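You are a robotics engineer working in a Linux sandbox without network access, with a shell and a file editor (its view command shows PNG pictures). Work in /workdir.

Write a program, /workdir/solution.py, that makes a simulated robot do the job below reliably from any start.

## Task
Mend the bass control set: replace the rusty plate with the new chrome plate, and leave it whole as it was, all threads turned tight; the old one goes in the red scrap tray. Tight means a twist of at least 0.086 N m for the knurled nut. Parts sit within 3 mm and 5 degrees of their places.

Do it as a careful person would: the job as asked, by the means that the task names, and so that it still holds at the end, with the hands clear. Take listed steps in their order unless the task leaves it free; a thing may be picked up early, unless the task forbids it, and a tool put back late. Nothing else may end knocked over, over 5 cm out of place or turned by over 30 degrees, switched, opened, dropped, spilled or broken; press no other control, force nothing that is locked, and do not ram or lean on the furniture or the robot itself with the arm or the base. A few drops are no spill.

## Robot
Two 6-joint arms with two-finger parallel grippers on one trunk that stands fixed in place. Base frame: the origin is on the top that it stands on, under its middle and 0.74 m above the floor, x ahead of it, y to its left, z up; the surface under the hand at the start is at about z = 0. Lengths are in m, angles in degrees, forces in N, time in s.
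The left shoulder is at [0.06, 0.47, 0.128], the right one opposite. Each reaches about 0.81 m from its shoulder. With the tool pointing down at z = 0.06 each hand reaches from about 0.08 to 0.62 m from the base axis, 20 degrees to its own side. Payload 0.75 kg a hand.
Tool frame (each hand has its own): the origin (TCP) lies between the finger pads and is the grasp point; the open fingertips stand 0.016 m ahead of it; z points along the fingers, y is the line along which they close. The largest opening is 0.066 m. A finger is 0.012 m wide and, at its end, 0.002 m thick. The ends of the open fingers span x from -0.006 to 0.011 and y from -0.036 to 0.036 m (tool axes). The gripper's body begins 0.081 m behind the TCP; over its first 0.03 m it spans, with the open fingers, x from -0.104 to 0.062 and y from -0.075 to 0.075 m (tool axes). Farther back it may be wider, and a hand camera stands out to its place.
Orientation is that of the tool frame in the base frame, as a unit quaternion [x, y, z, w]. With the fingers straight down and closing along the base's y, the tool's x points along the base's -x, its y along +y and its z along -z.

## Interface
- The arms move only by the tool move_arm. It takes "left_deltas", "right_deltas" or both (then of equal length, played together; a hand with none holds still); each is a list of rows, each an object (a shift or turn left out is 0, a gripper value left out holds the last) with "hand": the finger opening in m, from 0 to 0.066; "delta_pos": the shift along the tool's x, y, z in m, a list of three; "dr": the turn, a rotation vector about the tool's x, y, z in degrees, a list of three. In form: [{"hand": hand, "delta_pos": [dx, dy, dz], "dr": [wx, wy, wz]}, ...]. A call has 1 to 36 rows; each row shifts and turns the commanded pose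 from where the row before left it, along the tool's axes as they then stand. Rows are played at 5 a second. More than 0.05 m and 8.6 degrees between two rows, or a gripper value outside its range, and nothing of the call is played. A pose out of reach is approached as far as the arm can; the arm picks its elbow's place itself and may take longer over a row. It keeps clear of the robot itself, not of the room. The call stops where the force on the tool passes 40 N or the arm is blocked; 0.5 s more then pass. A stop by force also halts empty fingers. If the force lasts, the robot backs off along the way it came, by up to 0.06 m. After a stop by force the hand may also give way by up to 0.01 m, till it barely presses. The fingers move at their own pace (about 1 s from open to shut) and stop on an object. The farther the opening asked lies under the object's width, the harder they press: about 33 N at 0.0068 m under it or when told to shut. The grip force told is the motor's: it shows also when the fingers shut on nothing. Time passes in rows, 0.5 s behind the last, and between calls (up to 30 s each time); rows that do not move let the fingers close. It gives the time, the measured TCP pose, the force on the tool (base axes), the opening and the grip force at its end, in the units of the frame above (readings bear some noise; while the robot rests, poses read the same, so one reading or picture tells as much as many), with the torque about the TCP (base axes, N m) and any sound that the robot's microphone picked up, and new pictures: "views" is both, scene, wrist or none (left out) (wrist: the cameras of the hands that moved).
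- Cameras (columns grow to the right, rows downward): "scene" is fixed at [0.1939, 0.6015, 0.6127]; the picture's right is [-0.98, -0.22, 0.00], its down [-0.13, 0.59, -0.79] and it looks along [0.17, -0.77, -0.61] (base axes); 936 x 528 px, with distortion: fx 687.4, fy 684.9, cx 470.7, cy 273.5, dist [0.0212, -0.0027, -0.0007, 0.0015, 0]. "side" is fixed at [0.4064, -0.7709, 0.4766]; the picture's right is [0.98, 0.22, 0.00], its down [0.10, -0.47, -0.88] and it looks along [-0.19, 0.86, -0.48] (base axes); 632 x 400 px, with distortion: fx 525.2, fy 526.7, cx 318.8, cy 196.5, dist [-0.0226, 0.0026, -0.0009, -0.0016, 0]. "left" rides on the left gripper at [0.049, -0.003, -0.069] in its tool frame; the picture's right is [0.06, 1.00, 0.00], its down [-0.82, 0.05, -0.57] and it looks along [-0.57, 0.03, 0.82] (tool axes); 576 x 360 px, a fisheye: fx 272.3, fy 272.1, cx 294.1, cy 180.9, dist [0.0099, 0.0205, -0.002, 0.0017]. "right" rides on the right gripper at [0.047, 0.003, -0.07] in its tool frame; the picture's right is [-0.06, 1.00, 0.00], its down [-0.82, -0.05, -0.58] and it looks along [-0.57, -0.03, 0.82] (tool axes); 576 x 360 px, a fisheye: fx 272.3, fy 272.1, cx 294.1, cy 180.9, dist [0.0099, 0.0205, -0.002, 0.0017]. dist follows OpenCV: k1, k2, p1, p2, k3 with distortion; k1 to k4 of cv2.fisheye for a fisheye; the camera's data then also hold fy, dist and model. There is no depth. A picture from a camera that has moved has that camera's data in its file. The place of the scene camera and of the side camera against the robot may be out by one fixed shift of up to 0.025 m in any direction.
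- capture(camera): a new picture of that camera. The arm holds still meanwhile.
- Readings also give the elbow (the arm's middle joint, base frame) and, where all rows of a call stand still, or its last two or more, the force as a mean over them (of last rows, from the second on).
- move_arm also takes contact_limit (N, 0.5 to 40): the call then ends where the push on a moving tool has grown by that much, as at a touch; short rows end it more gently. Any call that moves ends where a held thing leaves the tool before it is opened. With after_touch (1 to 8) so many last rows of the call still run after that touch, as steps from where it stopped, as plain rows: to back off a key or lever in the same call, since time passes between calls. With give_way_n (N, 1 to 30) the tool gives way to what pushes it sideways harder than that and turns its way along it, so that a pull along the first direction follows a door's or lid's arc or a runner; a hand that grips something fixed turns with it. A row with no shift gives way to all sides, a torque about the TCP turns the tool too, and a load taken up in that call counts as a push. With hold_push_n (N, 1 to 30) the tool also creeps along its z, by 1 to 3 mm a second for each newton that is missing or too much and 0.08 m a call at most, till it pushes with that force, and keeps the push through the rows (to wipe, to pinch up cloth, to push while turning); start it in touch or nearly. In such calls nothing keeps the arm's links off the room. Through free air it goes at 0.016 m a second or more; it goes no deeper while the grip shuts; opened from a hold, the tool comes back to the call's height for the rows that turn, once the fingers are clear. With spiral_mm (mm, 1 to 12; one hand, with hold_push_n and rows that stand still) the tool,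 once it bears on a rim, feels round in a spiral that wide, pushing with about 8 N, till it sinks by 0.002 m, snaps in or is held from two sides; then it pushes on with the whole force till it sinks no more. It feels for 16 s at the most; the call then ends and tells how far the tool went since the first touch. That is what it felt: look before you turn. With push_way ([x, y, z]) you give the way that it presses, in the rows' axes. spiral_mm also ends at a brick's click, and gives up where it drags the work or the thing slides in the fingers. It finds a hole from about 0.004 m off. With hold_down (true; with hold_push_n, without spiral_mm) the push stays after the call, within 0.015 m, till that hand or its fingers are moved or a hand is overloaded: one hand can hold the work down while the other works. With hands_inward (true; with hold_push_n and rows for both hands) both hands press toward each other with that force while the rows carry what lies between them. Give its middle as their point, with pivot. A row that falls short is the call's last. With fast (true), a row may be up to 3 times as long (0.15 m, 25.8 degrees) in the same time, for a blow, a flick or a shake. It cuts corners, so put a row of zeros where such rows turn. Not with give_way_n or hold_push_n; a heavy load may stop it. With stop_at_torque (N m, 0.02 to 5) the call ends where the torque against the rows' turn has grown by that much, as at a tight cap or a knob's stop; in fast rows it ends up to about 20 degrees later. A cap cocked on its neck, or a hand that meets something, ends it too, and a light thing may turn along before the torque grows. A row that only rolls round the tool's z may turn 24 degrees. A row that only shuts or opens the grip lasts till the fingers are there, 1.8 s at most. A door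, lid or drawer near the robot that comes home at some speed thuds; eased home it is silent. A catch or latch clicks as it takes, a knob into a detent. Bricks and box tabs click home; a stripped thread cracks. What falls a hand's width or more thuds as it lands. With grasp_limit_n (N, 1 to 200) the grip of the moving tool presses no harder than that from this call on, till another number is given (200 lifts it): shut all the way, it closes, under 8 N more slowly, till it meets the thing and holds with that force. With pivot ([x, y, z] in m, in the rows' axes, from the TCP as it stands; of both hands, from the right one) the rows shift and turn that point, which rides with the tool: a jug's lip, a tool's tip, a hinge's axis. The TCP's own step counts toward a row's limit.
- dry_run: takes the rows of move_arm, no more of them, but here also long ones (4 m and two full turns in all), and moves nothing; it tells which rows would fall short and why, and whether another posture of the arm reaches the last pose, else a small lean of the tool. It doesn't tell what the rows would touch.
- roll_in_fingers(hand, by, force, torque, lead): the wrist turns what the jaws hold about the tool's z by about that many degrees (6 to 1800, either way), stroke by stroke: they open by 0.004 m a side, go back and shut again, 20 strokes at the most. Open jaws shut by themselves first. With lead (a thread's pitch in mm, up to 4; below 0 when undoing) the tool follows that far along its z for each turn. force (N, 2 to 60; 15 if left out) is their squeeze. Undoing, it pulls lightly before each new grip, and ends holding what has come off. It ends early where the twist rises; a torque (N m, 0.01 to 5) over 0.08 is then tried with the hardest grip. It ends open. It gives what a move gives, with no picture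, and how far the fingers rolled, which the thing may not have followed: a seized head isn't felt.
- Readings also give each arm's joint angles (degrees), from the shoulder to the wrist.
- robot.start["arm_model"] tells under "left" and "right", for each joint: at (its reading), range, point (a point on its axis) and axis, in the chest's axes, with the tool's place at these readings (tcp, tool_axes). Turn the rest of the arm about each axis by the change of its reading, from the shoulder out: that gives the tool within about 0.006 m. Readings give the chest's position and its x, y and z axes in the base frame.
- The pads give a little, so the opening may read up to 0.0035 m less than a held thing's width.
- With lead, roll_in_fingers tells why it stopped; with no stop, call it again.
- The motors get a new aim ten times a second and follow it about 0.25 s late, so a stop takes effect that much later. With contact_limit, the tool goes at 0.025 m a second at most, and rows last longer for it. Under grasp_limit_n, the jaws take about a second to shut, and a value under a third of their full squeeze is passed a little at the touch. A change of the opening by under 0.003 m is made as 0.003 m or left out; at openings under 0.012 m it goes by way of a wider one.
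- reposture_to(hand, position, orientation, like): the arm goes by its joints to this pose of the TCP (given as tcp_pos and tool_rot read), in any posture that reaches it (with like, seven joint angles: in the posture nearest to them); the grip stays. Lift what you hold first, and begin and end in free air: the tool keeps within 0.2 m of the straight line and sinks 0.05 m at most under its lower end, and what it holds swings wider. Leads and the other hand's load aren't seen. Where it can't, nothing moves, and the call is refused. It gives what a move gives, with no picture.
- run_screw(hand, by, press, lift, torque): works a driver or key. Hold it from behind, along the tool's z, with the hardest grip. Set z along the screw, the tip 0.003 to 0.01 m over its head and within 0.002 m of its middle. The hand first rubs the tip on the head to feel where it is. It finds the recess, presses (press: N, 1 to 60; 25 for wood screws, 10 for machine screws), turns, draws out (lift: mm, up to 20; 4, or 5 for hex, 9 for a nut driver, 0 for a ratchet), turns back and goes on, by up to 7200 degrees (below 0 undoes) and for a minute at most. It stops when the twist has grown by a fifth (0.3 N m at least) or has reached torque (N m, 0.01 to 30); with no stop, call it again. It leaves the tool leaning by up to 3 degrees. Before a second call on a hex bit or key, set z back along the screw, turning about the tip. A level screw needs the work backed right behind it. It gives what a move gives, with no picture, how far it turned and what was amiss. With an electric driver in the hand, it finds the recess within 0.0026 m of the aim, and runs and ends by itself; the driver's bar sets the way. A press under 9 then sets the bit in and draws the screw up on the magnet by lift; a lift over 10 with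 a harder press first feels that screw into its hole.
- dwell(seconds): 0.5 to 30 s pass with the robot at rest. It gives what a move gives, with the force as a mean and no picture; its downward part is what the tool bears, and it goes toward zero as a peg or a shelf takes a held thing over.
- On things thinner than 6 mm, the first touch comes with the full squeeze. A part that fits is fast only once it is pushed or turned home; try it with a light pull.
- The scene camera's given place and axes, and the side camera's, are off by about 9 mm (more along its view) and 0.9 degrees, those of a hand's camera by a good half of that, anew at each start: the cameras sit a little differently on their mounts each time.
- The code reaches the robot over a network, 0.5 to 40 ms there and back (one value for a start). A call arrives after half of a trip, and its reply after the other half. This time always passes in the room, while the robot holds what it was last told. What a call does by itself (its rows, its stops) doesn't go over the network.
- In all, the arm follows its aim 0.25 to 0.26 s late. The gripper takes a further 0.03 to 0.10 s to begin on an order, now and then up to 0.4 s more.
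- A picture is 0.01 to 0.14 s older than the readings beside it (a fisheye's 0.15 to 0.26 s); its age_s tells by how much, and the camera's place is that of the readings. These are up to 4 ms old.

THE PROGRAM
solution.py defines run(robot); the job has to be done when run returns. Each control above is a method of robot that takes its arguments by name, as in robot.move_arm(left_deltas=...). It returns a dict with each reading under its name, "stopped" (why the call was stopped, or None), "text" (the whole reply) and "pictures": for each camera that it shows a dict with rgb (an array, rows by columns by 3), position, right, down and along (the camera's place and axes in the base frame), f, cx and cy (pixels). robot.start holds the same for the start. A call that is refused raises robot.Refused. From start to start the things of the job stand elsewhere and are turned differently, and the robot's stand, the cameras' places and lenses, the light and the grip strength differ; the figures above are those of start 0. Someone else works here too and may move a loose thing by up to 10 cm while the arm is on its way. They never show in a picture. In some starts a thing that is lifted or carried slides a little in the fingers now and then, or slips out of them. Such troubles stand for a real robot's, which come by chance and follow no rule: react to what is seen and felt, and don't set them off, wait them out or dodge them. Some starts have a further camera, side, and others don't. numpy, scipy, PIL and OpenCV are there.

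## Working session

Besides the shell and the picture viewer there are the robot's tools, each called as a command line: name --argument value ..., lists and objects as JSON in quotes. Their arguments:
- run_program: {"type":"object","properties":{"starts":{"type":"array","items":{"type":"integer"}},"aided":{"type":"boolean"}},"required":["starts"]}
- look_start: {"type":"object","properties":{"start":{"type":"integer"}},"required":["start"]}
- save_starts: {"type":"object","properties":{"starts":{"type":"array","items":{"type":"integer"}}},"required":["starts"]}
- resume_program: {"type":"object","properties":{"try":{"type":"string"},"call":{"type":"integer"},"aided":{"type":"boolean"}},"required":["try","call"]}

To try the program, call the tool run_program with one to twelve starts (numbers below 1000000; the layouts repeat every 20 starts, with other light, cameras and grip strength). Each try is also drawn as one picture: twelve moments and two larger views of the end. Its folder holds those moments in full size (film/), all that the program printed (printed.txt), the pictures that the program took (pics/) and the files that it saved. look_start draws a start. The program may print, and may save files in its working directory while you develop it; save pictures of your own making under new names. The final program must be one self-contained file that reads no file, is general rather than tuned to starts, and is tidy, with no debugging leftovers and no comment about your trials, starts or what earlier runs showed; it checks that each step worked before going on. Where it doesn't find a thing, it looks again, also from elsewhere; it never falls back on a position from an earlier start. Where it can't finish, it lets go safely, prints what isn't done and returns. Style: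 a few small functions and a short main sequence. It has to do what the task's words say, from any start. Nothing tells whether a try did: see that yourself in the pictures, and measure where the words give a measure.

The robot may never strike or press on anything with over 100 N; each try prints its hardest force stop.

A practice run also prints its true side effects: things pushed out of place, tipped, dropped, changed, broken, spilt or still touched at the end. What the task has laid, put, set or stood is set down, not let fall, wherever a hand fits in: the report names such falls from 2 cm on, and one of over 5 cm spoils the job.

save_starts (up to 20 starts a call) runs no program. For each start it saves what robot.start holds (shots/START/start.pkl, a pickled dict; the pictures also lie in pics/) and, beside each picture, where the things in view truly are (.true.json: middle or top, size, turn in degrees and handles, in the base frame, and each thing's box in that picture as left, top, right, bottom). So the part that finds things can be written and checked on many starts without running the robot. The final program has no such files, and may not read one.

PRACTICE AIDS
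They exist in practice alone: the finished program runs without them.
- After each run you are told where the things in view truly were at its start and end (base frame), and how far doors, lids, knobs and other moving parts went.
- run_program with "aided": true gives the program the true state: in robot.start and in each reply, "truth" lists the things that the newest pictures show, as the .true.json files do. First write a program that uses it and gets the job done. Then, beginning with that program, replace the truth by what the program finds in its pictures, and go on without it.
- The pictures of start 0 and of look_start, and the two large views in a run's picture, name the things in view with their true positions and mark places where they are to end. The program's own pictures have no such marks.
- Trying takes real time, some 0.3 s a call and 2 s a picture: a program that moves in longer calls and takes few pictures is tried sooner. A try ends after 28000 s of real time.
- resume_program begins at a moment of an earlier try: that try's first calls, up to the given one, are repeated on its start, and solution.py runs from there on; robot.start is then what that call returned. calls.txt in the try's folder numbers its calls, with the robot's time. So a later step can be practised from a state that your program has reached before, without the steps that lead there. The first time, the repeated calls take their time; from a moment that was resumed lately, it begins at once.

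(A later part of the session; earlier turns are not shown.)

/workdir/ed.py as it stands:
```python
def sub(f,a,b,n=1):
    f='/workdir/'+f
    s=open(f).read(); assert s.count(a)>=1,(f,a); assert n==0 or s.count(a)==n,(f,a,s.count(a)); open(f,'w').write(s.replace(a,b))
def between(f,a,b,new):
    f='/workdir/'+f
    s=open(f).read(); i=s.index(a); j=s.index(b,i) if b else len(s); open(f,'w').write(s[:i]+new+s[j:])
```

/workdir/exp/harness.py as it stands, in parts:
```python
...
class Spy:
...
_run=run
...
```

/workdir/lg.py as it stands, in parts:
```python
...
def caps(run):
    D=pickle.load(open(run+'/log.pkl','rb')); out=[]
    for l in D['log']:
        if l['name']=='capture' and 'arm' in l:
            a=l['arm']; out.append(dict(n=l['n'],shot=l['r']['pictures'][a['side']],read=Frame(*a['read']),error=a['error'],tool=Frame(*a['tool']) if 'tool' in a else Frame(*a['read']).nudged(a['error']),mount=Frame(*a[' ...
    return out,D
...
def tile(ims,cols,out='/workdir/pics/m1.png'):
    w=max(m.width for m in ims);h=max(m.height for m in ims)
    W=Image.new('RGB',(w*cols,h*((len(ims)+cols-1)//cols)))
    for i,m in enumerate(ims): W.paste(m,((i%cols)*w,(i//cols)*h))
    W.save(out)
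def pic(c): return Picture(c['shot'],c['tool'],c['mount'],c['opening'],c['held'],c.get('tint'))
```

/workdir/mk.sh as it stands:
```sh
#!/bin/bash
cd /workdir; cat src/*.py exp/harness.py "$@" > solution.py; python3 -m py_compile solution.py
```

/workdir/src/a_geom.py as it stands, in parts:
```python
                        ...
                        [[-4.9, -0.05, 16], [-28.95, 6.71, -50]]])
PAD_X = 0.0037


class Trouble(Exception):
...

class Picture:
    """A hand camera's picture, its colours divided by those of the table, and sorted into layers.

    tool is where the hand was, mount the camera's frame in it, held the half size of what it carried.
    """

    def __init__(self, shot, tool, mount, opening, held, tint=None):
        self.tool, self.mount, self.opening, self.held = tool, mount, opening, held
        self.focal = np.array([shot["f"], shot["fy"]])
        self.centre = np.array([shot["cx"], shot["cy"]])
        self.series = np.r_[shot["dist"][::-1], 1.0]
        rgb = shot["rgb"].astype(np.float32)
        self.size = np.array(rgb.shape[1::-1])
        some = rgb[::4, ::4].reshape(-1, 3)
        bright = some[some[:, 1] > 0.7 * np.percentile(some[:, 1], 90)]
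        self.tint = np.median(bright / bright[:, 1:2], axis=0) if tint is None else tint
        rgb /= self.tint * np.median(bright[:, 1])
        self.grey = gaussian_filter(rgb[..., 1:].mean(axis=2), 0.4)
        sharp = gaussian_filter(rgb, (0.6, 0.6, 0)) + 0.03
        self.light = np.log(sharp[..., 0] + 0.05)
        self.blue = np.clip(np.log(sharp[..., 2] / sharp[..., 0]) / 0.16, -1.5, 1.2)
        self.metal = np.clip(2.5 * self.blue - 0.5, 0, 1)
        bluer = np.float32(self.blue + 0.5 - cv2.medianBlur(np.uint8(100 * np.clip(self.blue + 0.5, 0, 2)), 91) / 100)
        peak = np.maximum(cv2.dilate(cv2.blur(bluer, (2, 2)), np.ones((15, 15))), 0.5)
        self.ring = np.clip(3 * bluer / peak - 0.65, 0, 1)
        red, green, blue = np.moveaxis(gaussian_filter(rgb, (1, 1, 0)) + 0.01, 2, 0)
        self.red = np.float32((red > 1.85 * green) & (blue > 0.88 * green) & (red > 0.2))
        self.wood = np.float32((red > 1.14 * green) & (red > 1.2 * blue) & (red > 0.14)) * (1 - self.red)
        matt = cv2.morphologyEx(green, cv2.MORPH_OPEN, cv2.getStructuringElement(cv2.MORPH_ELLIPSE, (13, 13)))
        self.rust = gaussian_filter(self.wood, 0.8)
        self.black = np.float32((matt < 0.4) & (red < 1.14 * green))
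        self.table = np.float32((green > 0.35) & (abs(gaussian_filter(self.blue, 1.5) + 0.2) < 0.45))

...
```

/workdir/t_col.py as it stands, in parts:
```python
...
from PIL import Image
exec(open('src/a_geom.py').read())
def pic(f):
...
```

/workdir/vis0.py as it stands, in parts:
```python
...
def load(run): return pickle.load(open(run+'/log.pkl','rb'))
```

```bash
cd /workdir; cat > t_expo2.py <<'E'
import glob,pickle,numpy as np,sys,json
from PIL import Image
rows=[]
for f in sorted(glob.glob('shots/*/start.pkl'),key=lambda f:int(f.split('/')[1])):
    n=int(f.split('/')[1])
    if n<int(sys.argv[1]): continue
    S=pickle.load(open(f,'rb')); s='%5d'%n
    for side in('left','right'):
        some=S['pictures'][side]['rgb'][::4,::4].reshape(-1,3).astype(float)
        bright=some[some[:,1]>0.7*np.percentile(some[:,1],90)]
        s+=' %s %s c%.2f'%(side[0],np.median(bright,0).astype(int),(bright.max(1)>252).mean())
    print(s)
E
python3 t_expo2.py 0; cat shots/5000/pics/000_right.json; ls runs/052_start77 runs/052_start77/pics | head -30; cat runs/052_start77/pics/*right.json | head -60
```

```text
    0 l [175 164 141] c0.00 r [181 172 152] c0.00
    1 l [176 166 148] c0.00 r [224 210 188] c0.00
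    2 l [153 142 120] c0.00 r [187 174 148] c0.00
    3 l [167 153 130] c0.00 r [191 179 153] c0.00
    4 l [156 151 134] c0.00 r [159 154 136] c0.00
    5 l [181 165 139] c0.00 r [197 187 156] c0.00
    6 l [182 178 161] c0.00 r [186 187 170] c0.00
    7 l [163 159 149] c0.00 r [168 163 150] c0.00
    8 l [171 166 149] c0.01 r [195 185 163] c0.00
    9 l [199 181 148] c0.01 r [189 169 138] c0.00
   10 l [173 169 153] c0.00 r [127 121 107] c0.00
   11 l [160 158 140] c0.00 r [154 148 129] c0.00
   12 l [187 180 159] c0.01 r [163 153 135] c0.00
   13 l [182 171 147] c0.00 r [177 172 154] c0.00
   14 l [182 169 145] c0.00 r [170 168 149] c0.00
   15 l [180 162 140] c0.00 r [161 163 151] c0.00
   16 l [202 180 151] c0.02 r [176 163 137] c0.00
   17 l [181 172 152] c0.01 r [177 178 164] c0.00
   18 l [158 152 137] c0.00 r [166 157 133] c0.00
   19 l [200 204 185] c0.00 r [188 198 183] c0.00
 5000 l [173 170 153] c0.01 r [187 179 159] c0.00
 5001 l [157 161 152] c0.00 r [193 183 161] c0.00
 5002 l [223 216 187] c0.15 r [186 179 153] c0.00
 5003 l [164 154 137] c0.00 r [166 163 146] c0.00
 5004 l [174 166 145] c0.00 r [167 158 136] c0.00
 5005 l [137 133 120] c0.00 r [161 154 136] c0.00
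 5006 l [177 164 138] c0.00 r [176 163 135] c0.00
 5007 l [198 191 166] c0.00 r [203 195 167] c0.01
 5008 l [190 172 142] c0.01 r [188 180 154] c0.00
 5009 l [183 166 138] c0.00 r [203 189 161] c0.00
 5010 l [186 174 152] c0.00 r [187 176 155] c0.00
 5011 l [144 153 144] c0.00 r [145 145 127] c0.00
 5012 l [203 185 152] c0.01 r [156 145 121] c0.00
 5013 l [206 189 154] c0.00 r [173 159 130] c0.00
 5014 l [174 159 137] c0.00 r [166 152 127] c0.00
 5015 l [171 155 131] c0.00 r [158 151 130] c0.00
 5016 l [177 157 131] c0.00 r [163 156 135] c0.00
 5017 l [162 155 135] c0.00 r [203 189 169] c0.00
 5018 l [164 146 115] c0.00 r [167 155 128] c0.00
 5019 l [177 173 152] c0.00 r [206 195 167] c0.01
{"position": [0.2669, -0.1588, 0.3313], "right": [0.0527, 0.9985, -0.0134], "down": [0.8258, -0.036, 0.5628], "along": [0.5614, -0.0407, -0.8265], "f": 272.3, "cx": 294.1, "cy": 180.9, "fy": 272.1, "dist": [0.0099, 0.0205, -0.002, 0.0017], "model": "fisheye", "age_s": 0.192}runs/052_start77:
calls.txt
film
film.png
log.pkl
pics
printed.txt
solution.py
trace.txt

runs/052_start77/pics:
000_left.json
000_left.png
000_right.json
000_right.png
000_scene.json
000_scene.png
000_side.json
000_side.png
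004_left.json
004_left.png
008_left.json
008_left.png
015_right.json
015_right.png
019_right.json
019_right.png
030_left.json
030_left.png
033_left.json
{"position": [0.2864, -0.1104, 0.2999], "right": [0.052, 0.9984, -0.0185], "down": [0.8245, -0.0326, 0.5649], "along": [0.5634, -0.0446, -0.8249], "f": 272.3, "cx": 294.1, "cy": 180.9, "fy": 272.1, "dist": [0.0099, 0.0205, -0.002, 0.0017], "model": "fisheye", "age_s": 0.195}{"position": [0.2295, -0.2449, 0.3022], "right": [0.0567, 0.9982, -0.0197], "down": [0.9632, -0.0495, 0.2641], "along": [0.2626, -0.0339, -0.9643], "f": 272.3, "cx": 294.1, "cy": 180.9, "fy": 272.1, "dist": [0.0099, 0.0205, -0.002, 0.0017], "model": "fisheye", "age_s": 0.182}{"position": [0.2293, -0.2449, 0.3023], "right": [0.0569, 0.9982, -0.0188], "down": [0.9636, -0.05, 0.2627], "along": [0.2613, -0.0331, -0.9647], "f": 272.3, "cx": 294.1, "cy": 180.9, "fy": 272.1, "dist": [0.0099, 0.0205, -0.002, 0.0017], "model": "fisheye", "age_s": 0.183}{"position": [0.2505, -0.1172, 0.3263], "right": [0.0595, 0.9982, 0.0117], "down": [0.5195, -0.041, 0.8535], "along": [0.8524, -0.0448, -0.521], "f": 272.3, "cx": 294.1, "cy": 180.9, "fy": 272.1, "dist": [0.0099, 0.0205, -0.002, 0.0017], "model": "fisheye", "age_s": 0.181}{"position": [0.2479, -0.1151, 0.3272], "right": [0.0586, 0.9983, -0.002], "down": [0.7518, -0.0428, 0.658], "along": [0.6568, -0.0401, -0.753], "f": 272.3, "cx": 294.1, "cy": 180.9, "fy": 272.1, "dist": [0.0099, 0.0205, -0.002, 0.0017], "model": "fisheye", "age_s": 0.21}{"position": [0.2482, -0.1154, 0.327], "right": [0.0547, 0.9983, -0.0226], "down": [0.9177, -0.0413, 0.395], "along": [0.3935, -0.0424, -0.9184], "f": 272.3, "cx": 294.1, "cy": 180.9, "fy": 272.1, "dist": [0.0099, 0.0205, -0.002, 0.0017], "model": "fisheye", "age_s": 0.206}{"position":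 [0.2475, -0.1133, 0.3267], "right": [0.0398, 0.9985, -0.037], "down": [0.995, -0.0362, 0.0931], "along": [0.0917, -0.0405, -0.995], "f": 272.3, "cx": 294.1, "cy": 180.9, "fy": 272.1, "dist": [0.0099, 0.0205, -0.002, 0.0017], "model": "fisheye", "age_s": 0.201}{"position": [0.2601, 0.0082, 0.2073], "right": [0.0535, 0.9984, -0.014], "down": [0.8197, -0.036, 0.5716], "along": [0.5703, -0.0421, -0.8203], "f": 272.3, "cx": 294.1, "cy": 180.9, "fy": 272.1, "dist": [0.0099, 0.0205, -0.002, 0.0017], "model": "fisheye", "age_s": 0.186}{"position": [0.2678, -0.0332, 0.162], "right": [0.0383, 0.9991, -0.0192], "down": [0.8037, -0.0194, 0.5947], "along": [0.5938, -0.0382, -0.8037], "f": 272.3, "cx": 294.1, "cy": 180.9, "fy": 272.1, "dist": [0.0099, 0.0205, -0.002, 0.0017], "model": "fisheye", "age_s": 0.204}{"position": [0.1452, -0.0453, 0.1636], "right": [0.0229, 0.9997, -0.0052], "down": [0.7941, -0.0151, 0.6076], "along": [0.6074, -0.0181, -0.7943], "f": 272.3, "cx": 294.1, "cy": 180.9, "fy": 272.1, "dist": [0.0099, 0.0205, -0.002, 0.0017], "model": "fisheye", "age_s": 0.207}{"position": [0.1449, -0.0456, 0.1659], "right": [0.0228, 0.9997, -0.0036], "down": [0.7936, -0.0159, 0.6081], "along": [0.6079, -0.0166, -0.7938], "f": 272.3, "cx": 294.1, "cy": 180.9, "fy": 272.1, "dist": [0.0099, 0.0205, -0.002, 0.0017], "model": "fisheye", "age_s": 0.191}{"position": [0.1447, -0.0453, 0.1668], "right": [0.023, 0.9997, -0.0025], "down": [0.7936, -0.0168, 0.6082], "along": [0.6079, -0.016, -0.7938], "f": 272.3, "cx": 294.1, "cy": 180.9, "fy": 272.1, "dist": [0.0099, 0.0205, -0.002, 0.0017], "model": "fisheye", "age_s": 0.181}{"position": [0.144, -0.0462, 0.1678], "right": [0.0244, 0.9997, -0.003], "down": [0.7951, -0.0175, 0.6062], "along": [0.6061, -0.0171, -0.7953], "f": 272.3, "cx": 294.1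, "cy": 180.9, "fy": 272.1, "dist": [0.0099, 0.0205, -0.002, 0.0017], "model": "fisheye", "age_s": 0.194}{"position": [0.1442, -0.046, 0.1688], "right": [0.0244, 0.9997, -0.002], "down": [0.7951, -0.0181, 0.6061], "along": [0.6059, -0.0164, -0.7954], "f": 272.3, "cx": 294.1, "cy": 180.9, "fy": 272.1, "dist": [0.0099, 0.0205, -0.002, 0.0017], "model": "fisheye", "age_s": 0.194}{"position": [0.1438, -0.0466, 0.1676], "right": [0.0243, 0.9997, -0.0024], "down": [0.7955, -0.0179, 0.6057], "along": [0.6055, -0.0166, -0.7957], "f": 272.3, "cx": 294.1, "cy": 180.9, "fy": 272.1, "dist": [0.0099, 0.0205, -0.002, 0.0017], "model": "fisheye", "age_s": 0.194}{"position": [0.1443, -0.0454, 0.17], "right": [0.0245, 0.9997, 0.0005], "down": [0.7947, -0.0199, 0.6066], "along": [0.6064, -0.0144, -0.795], "f": 272.3, "cx": 294.1, "cy": 180.9, "fy": 272.1, "dist": [0.0099, 0.0205, -0.002, 0.0017], "model": "fisheye", "age_s": 0.181}{"position": [0.1443, -0.0453, 0.1696], "right": [0.0244, 0.9997, 0.0023], "down": [0.7945, -0.0208, 0.6068], "along": [0.6066, -0.013, -0.7948], "f": 272.3, "cx": 294.1, "cy": 180.9, "fy": 272.1, "dist": [0.0099, 0.0205, -0.002, 0.0017], "model": "fisheye", "age_s": 0.201}{"position": [0.144, -0.0457, 0.1681], "right": [0.0274, 0.9996, 0.0021], "down": [0.7953, -0.0231, 0.6057], "along": [0.6055, -0.0149, -0.7957], "f": 272.3, "cx": 294.1, "cy": 180.9, "fy": 272.1, "dist": [0.0099, 0.0205, -0.002, 0.0017], "model": "fisheye", "age_s": 0.191}{"position": [0.1436, -0.047, 0.1664], "right": [0.0278, 0.9996, -0.0032], "down": [0.7963, -0.0202, 0.6045], "along": [0.6042, -0.0194, -0.7966], "f": 272.3, "cx": 294.1, "cy": 180.9, "fy": 272.1, "dist": [0.0099, 0.0205, -0.002, 0.0017], "model": "fisheye", "age_s": 0.191}
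```

```bash
cd /workdir; cp -r src old/src_052; python3 - <<'E'
from ed import *
sub('src/a_geom.py','''class Picture:
    """A hand camera's picture''','''def balanced(rgb, tint):
    """A picture's colours divided by those of the table, and the table's tint if that is not known yet.

    Red and green burn out before blue does, and are then taken to be those of the table round about.
    """
    bright = rgb[..., 1] > 0.7 * np.percentile(rgb[..., 1], 90)
    if tint is None:
        sound = rgb[bright & (rgb.max(axis=2) < BURNT)]
        tint = np.median(sound / sound[:, 1:2], axis=0)
    around = cv2.blur(bright * rgb[..., 2], (91, 91)) / (cv2.blur(np.float32(bright), (91, 91)) + 1e-6)
    table = np.minimum(rgb[..., 2], around)[..., None] * tint / tint[2]
    rgb = np.where(rgb < BURNT, rgb, np.maximum(rgb, table))
    return rgb / (tint * np.median(rgb[bright, 1])), tint


class Picture:
    """A hand camera's picture''')
between('src/a_geom.py','''        rgb = shot["rgb"].astype(np.float32)''','''        self.grey =''','''        rgb, self.tint = balanced(np.float32(shot["rgb"]), tint)
        self.size = np.array(rgb.shape[1::-1])
''')
sub('src/a_geom.py','''PAD_X = 0.0037
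''','''PAD_X = 0.0037
BURNT = 250               # a colour value from here on may be cut off
''')
E
cat > t_77.py <<'E'
from lg import *
C,D=caps('runs/052_start77')
R=[c for c in C if c['side']=='right']
t=Picture(R[1]['shot'],R[1]['tool'],R[1]['mount'],0.06,(0,0)).tint; print(t,t.dtype)
ims=[]
for c in [R[i] for i in (1,3,5,6,8)]:
    c['tint']=t; p=pic(c); print(c['n'],np.percentile(c['shot']['rgb'].reshape(-1,3),[60,80,90,97],axis=0).tolist(),p.blue.dtype)
    g=lambda a:Image.fromarray(np.uint8(np.clip(a,0,1)*255)).convert('RGB').resize((480,300))
    ims+=[Image.fromarray(c['shot']['rgb']).resize((480,300)),g(p.blue/2.7+0.55),g(p.table),g(p.metal)]
tile(ims,4)
E
python3 t_77.py
```

```text
[1.07 1.   0.84] float32
16 [[254.0, 251.0, 214.0], [255.0, 255.0, 235.0], [255.0, 255.0, 251.0], [255.0, 255.0, 255.0]] float32
45 [[229.0, 215.0, 184.0], [251.0, 235.0, 201.0], [255.0, 245.0, 224.0], [255.0, 253.0, 231.0]] float32
51 [[235.0, 219.0, 186.0], [254.0, 242.0, 207.0], [255.0, 254.0, 218.0], [255.0, 255.0, 226.0]] float32
68 [[218.0, 202.0, 172.0], [245.0, 229.0, 195.0], [254.0, 241.0, 210.0], [255.0, 249.0, 225.0]] float32
109 [[212.0, 187.0, 157.0], [254.0, 240.0, 204.0], [255.0, 253.0, 215.0], [255.0, 255.0, 228.0]] float32
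```

View /workdir/pics/m1.png

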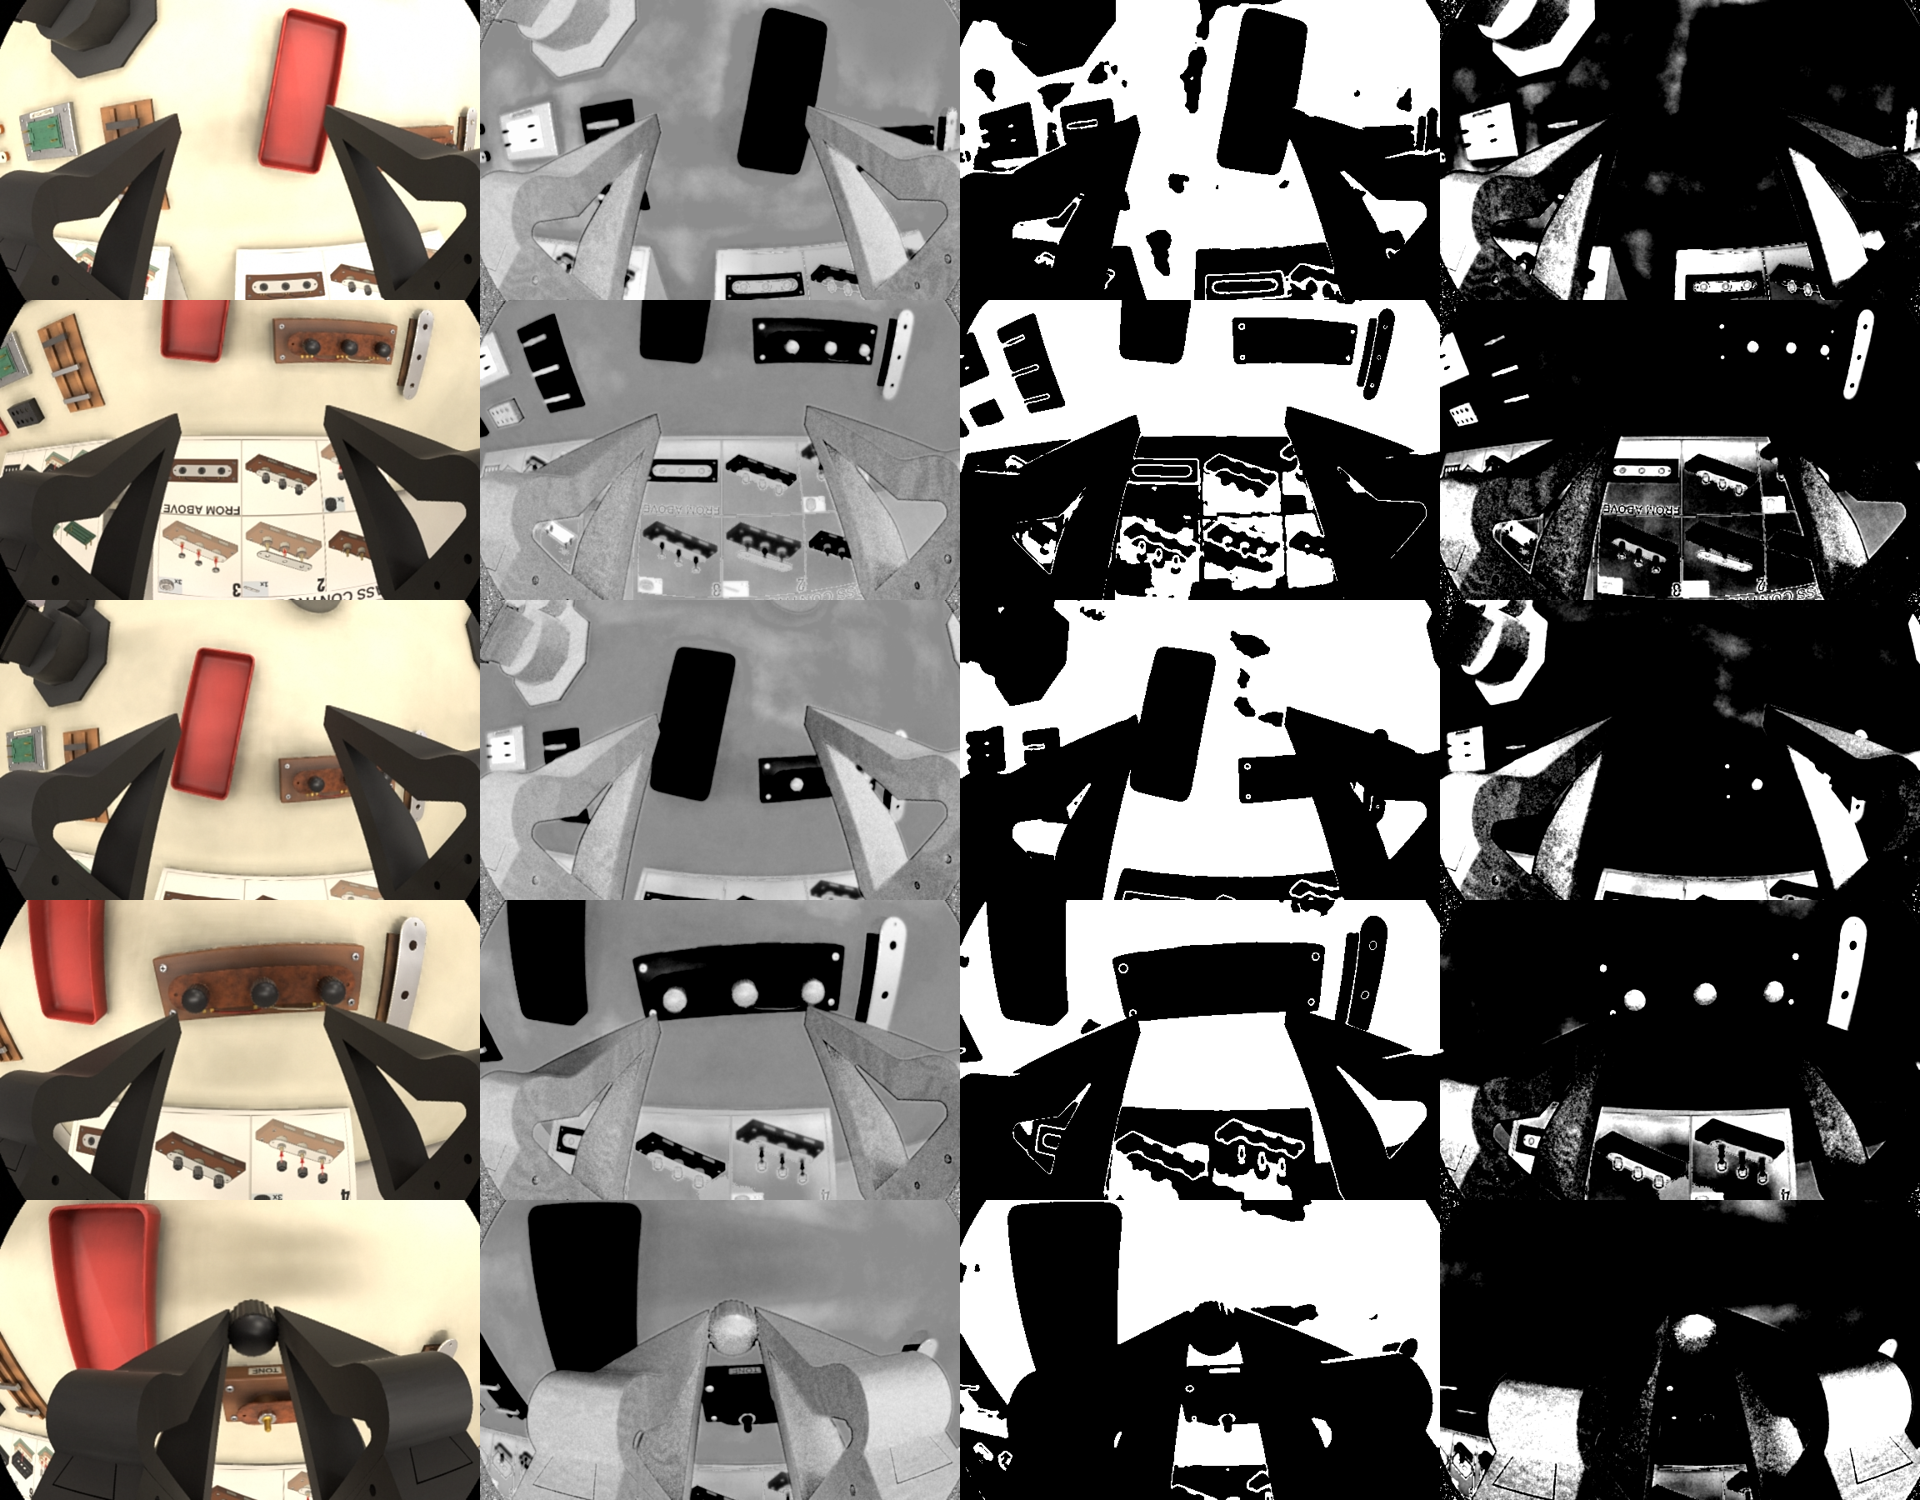

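```bash
cd /workdir; python3 - <<'E'
from ed import *
between('src/a_geom.py','def balanced','class Picture','''def balanced(rgb, tint):
    """A picture's colours divided by those of the table, and the table's tint if that is not known yet.

    Red burns out first and green next; each is then restored from the one that lasts longer.
    """
    red, green, blue = np.moveaxis(rgb, 2, 0)
    bright = green > 0.7 * np.percentile(green, 90)
    if tint is None:
        sound = rgb[bright & (rgb.max(axis=2) < BURNT)]
        tint = np.median(sound / sound[:, 1:2], axis=0)
    around = cv2.blur(bright * blue, (91, 91)) / (cv2.blur(np.float32(bright), (91, 91)) + 1e-6)
    green = np.maximum(green, (green > BURNT) * np.minimum(blue, 1.05 * around) / tint[2])
    red = np.maximum(red, (red > BURNT) * green * tint[0])
    return np.dstack([red, green, blue]) / (tint * np.median(green[bright])), tint


''')
E
python3 t_77.py
```

```text
[1.07 1.   0.84] float32
16 [[254.0, 251.0, 214.0], [255.0, 255.0, 235.0], [255.0, 255.0, 251.0], [255.0, 255.0, 255.0]] float32
45 [[229.0, 215.0, 184.0], [251.0, 235.0, 201.0], [255.0, 245.0, 224.0], [255.0, 253.0, 231.0]] float32
51 [[235.0, 219.0, 186.0], [254.0, 242.0, 207.0], [255.0, 254.0, 218.0], [255.0, 255.0, 226.0]] float32
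68 [[218.0, 202.0, 172.0], [245.0, 229.0, 195.0], [254.0, 241.0, 210.0], [255.0, 249.0, 225.0]] float32
109 [[212.0, 187.0, 157.0], [254.0, 240.0, 204.0], [255.0, 253.0, 215.0], [255.0, 255.0, 228.0]] float32
```

View /workdir/pics/m1.png

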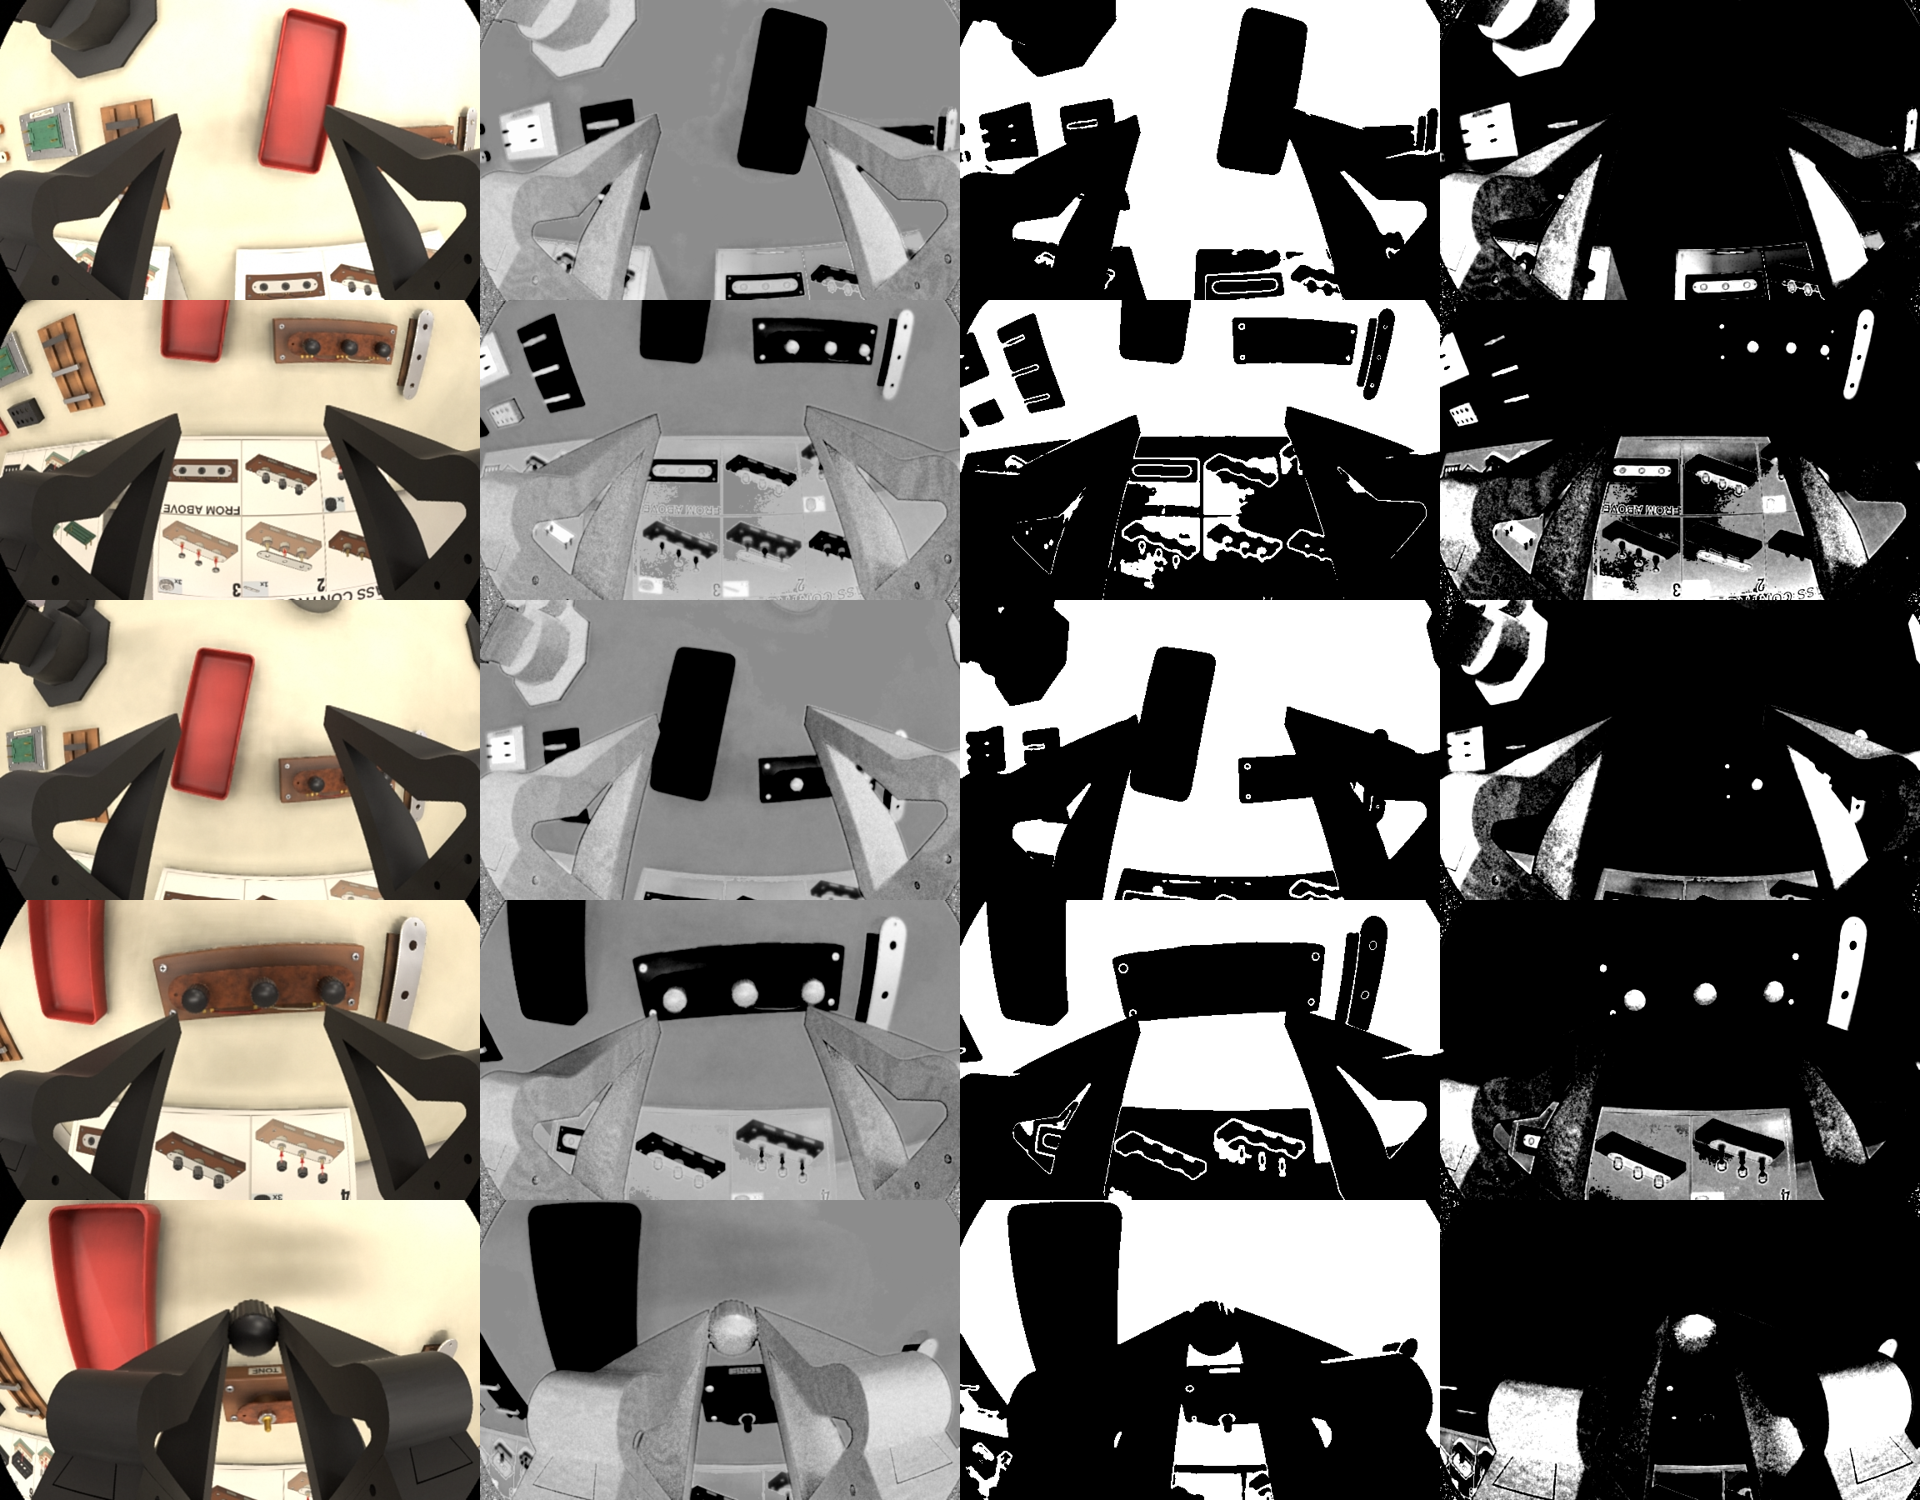

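```bash
cd /workdir; cat > exp/gain.py <<'E'

GAINS={}
_pin3=Picture.__init__
_rng=np.random.default_rng(1)
def _setgain(robot):
    lv={}
    for side in('left','right'):
        g=robot.start['pictures'][side]['rgb'][::4,::4,1].astype(float); lv[side]=np.median(g[g>0.7*np.percentile(g,90)])
    if max(lv.values())>228: print('natural',lv); return
    mode=int(round(robot.start['left_tcp_pos'][0]*1e4))%3
    for side in lv: GAINS[side]=(100,240,252)[mode]/lv[side]
    print('gains',GAINS)
def _getattr(s,name,_old=Spy.__getattr__):
    f=_old(s,name)
    if name!='capture': return f
    def call(**k):
        r=f(**k); side=k['camera']
        if side in GAINS:
            shot=r['pictures'][side]; g=GAINS[side]; x=shot['rgb']*g
            if g<1: x=x+_rng.normal(0,1.2,x.shape)
            shot['rgb']=np.uint8(np.clip(x+0.5,0,255))
        return r
    return call
Spy.__getattr__=_getattr
def main(robot): _setgain(robot); _run(robot)
E
./mk.sh exp/gain.py; python3 - <<'E'
import pickle
for n in range(20):
    S=pickle.load(open('/workdir/shots/%d/start.pkl'%n,'rb')); print(n,int(round(S['left_tcp_pos'][0]*1e4))%3,end='; ')
E
```

```text
0 0; 1 1; 2 0; 3 2; 4 1; 5 2; 6 1; 7 2; 8 0; 9 1; 10 0; 11 0; 12 2; 13 0; 14 1; 15 2; 16 2; 17 1; 18 2; 19 2; 
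```

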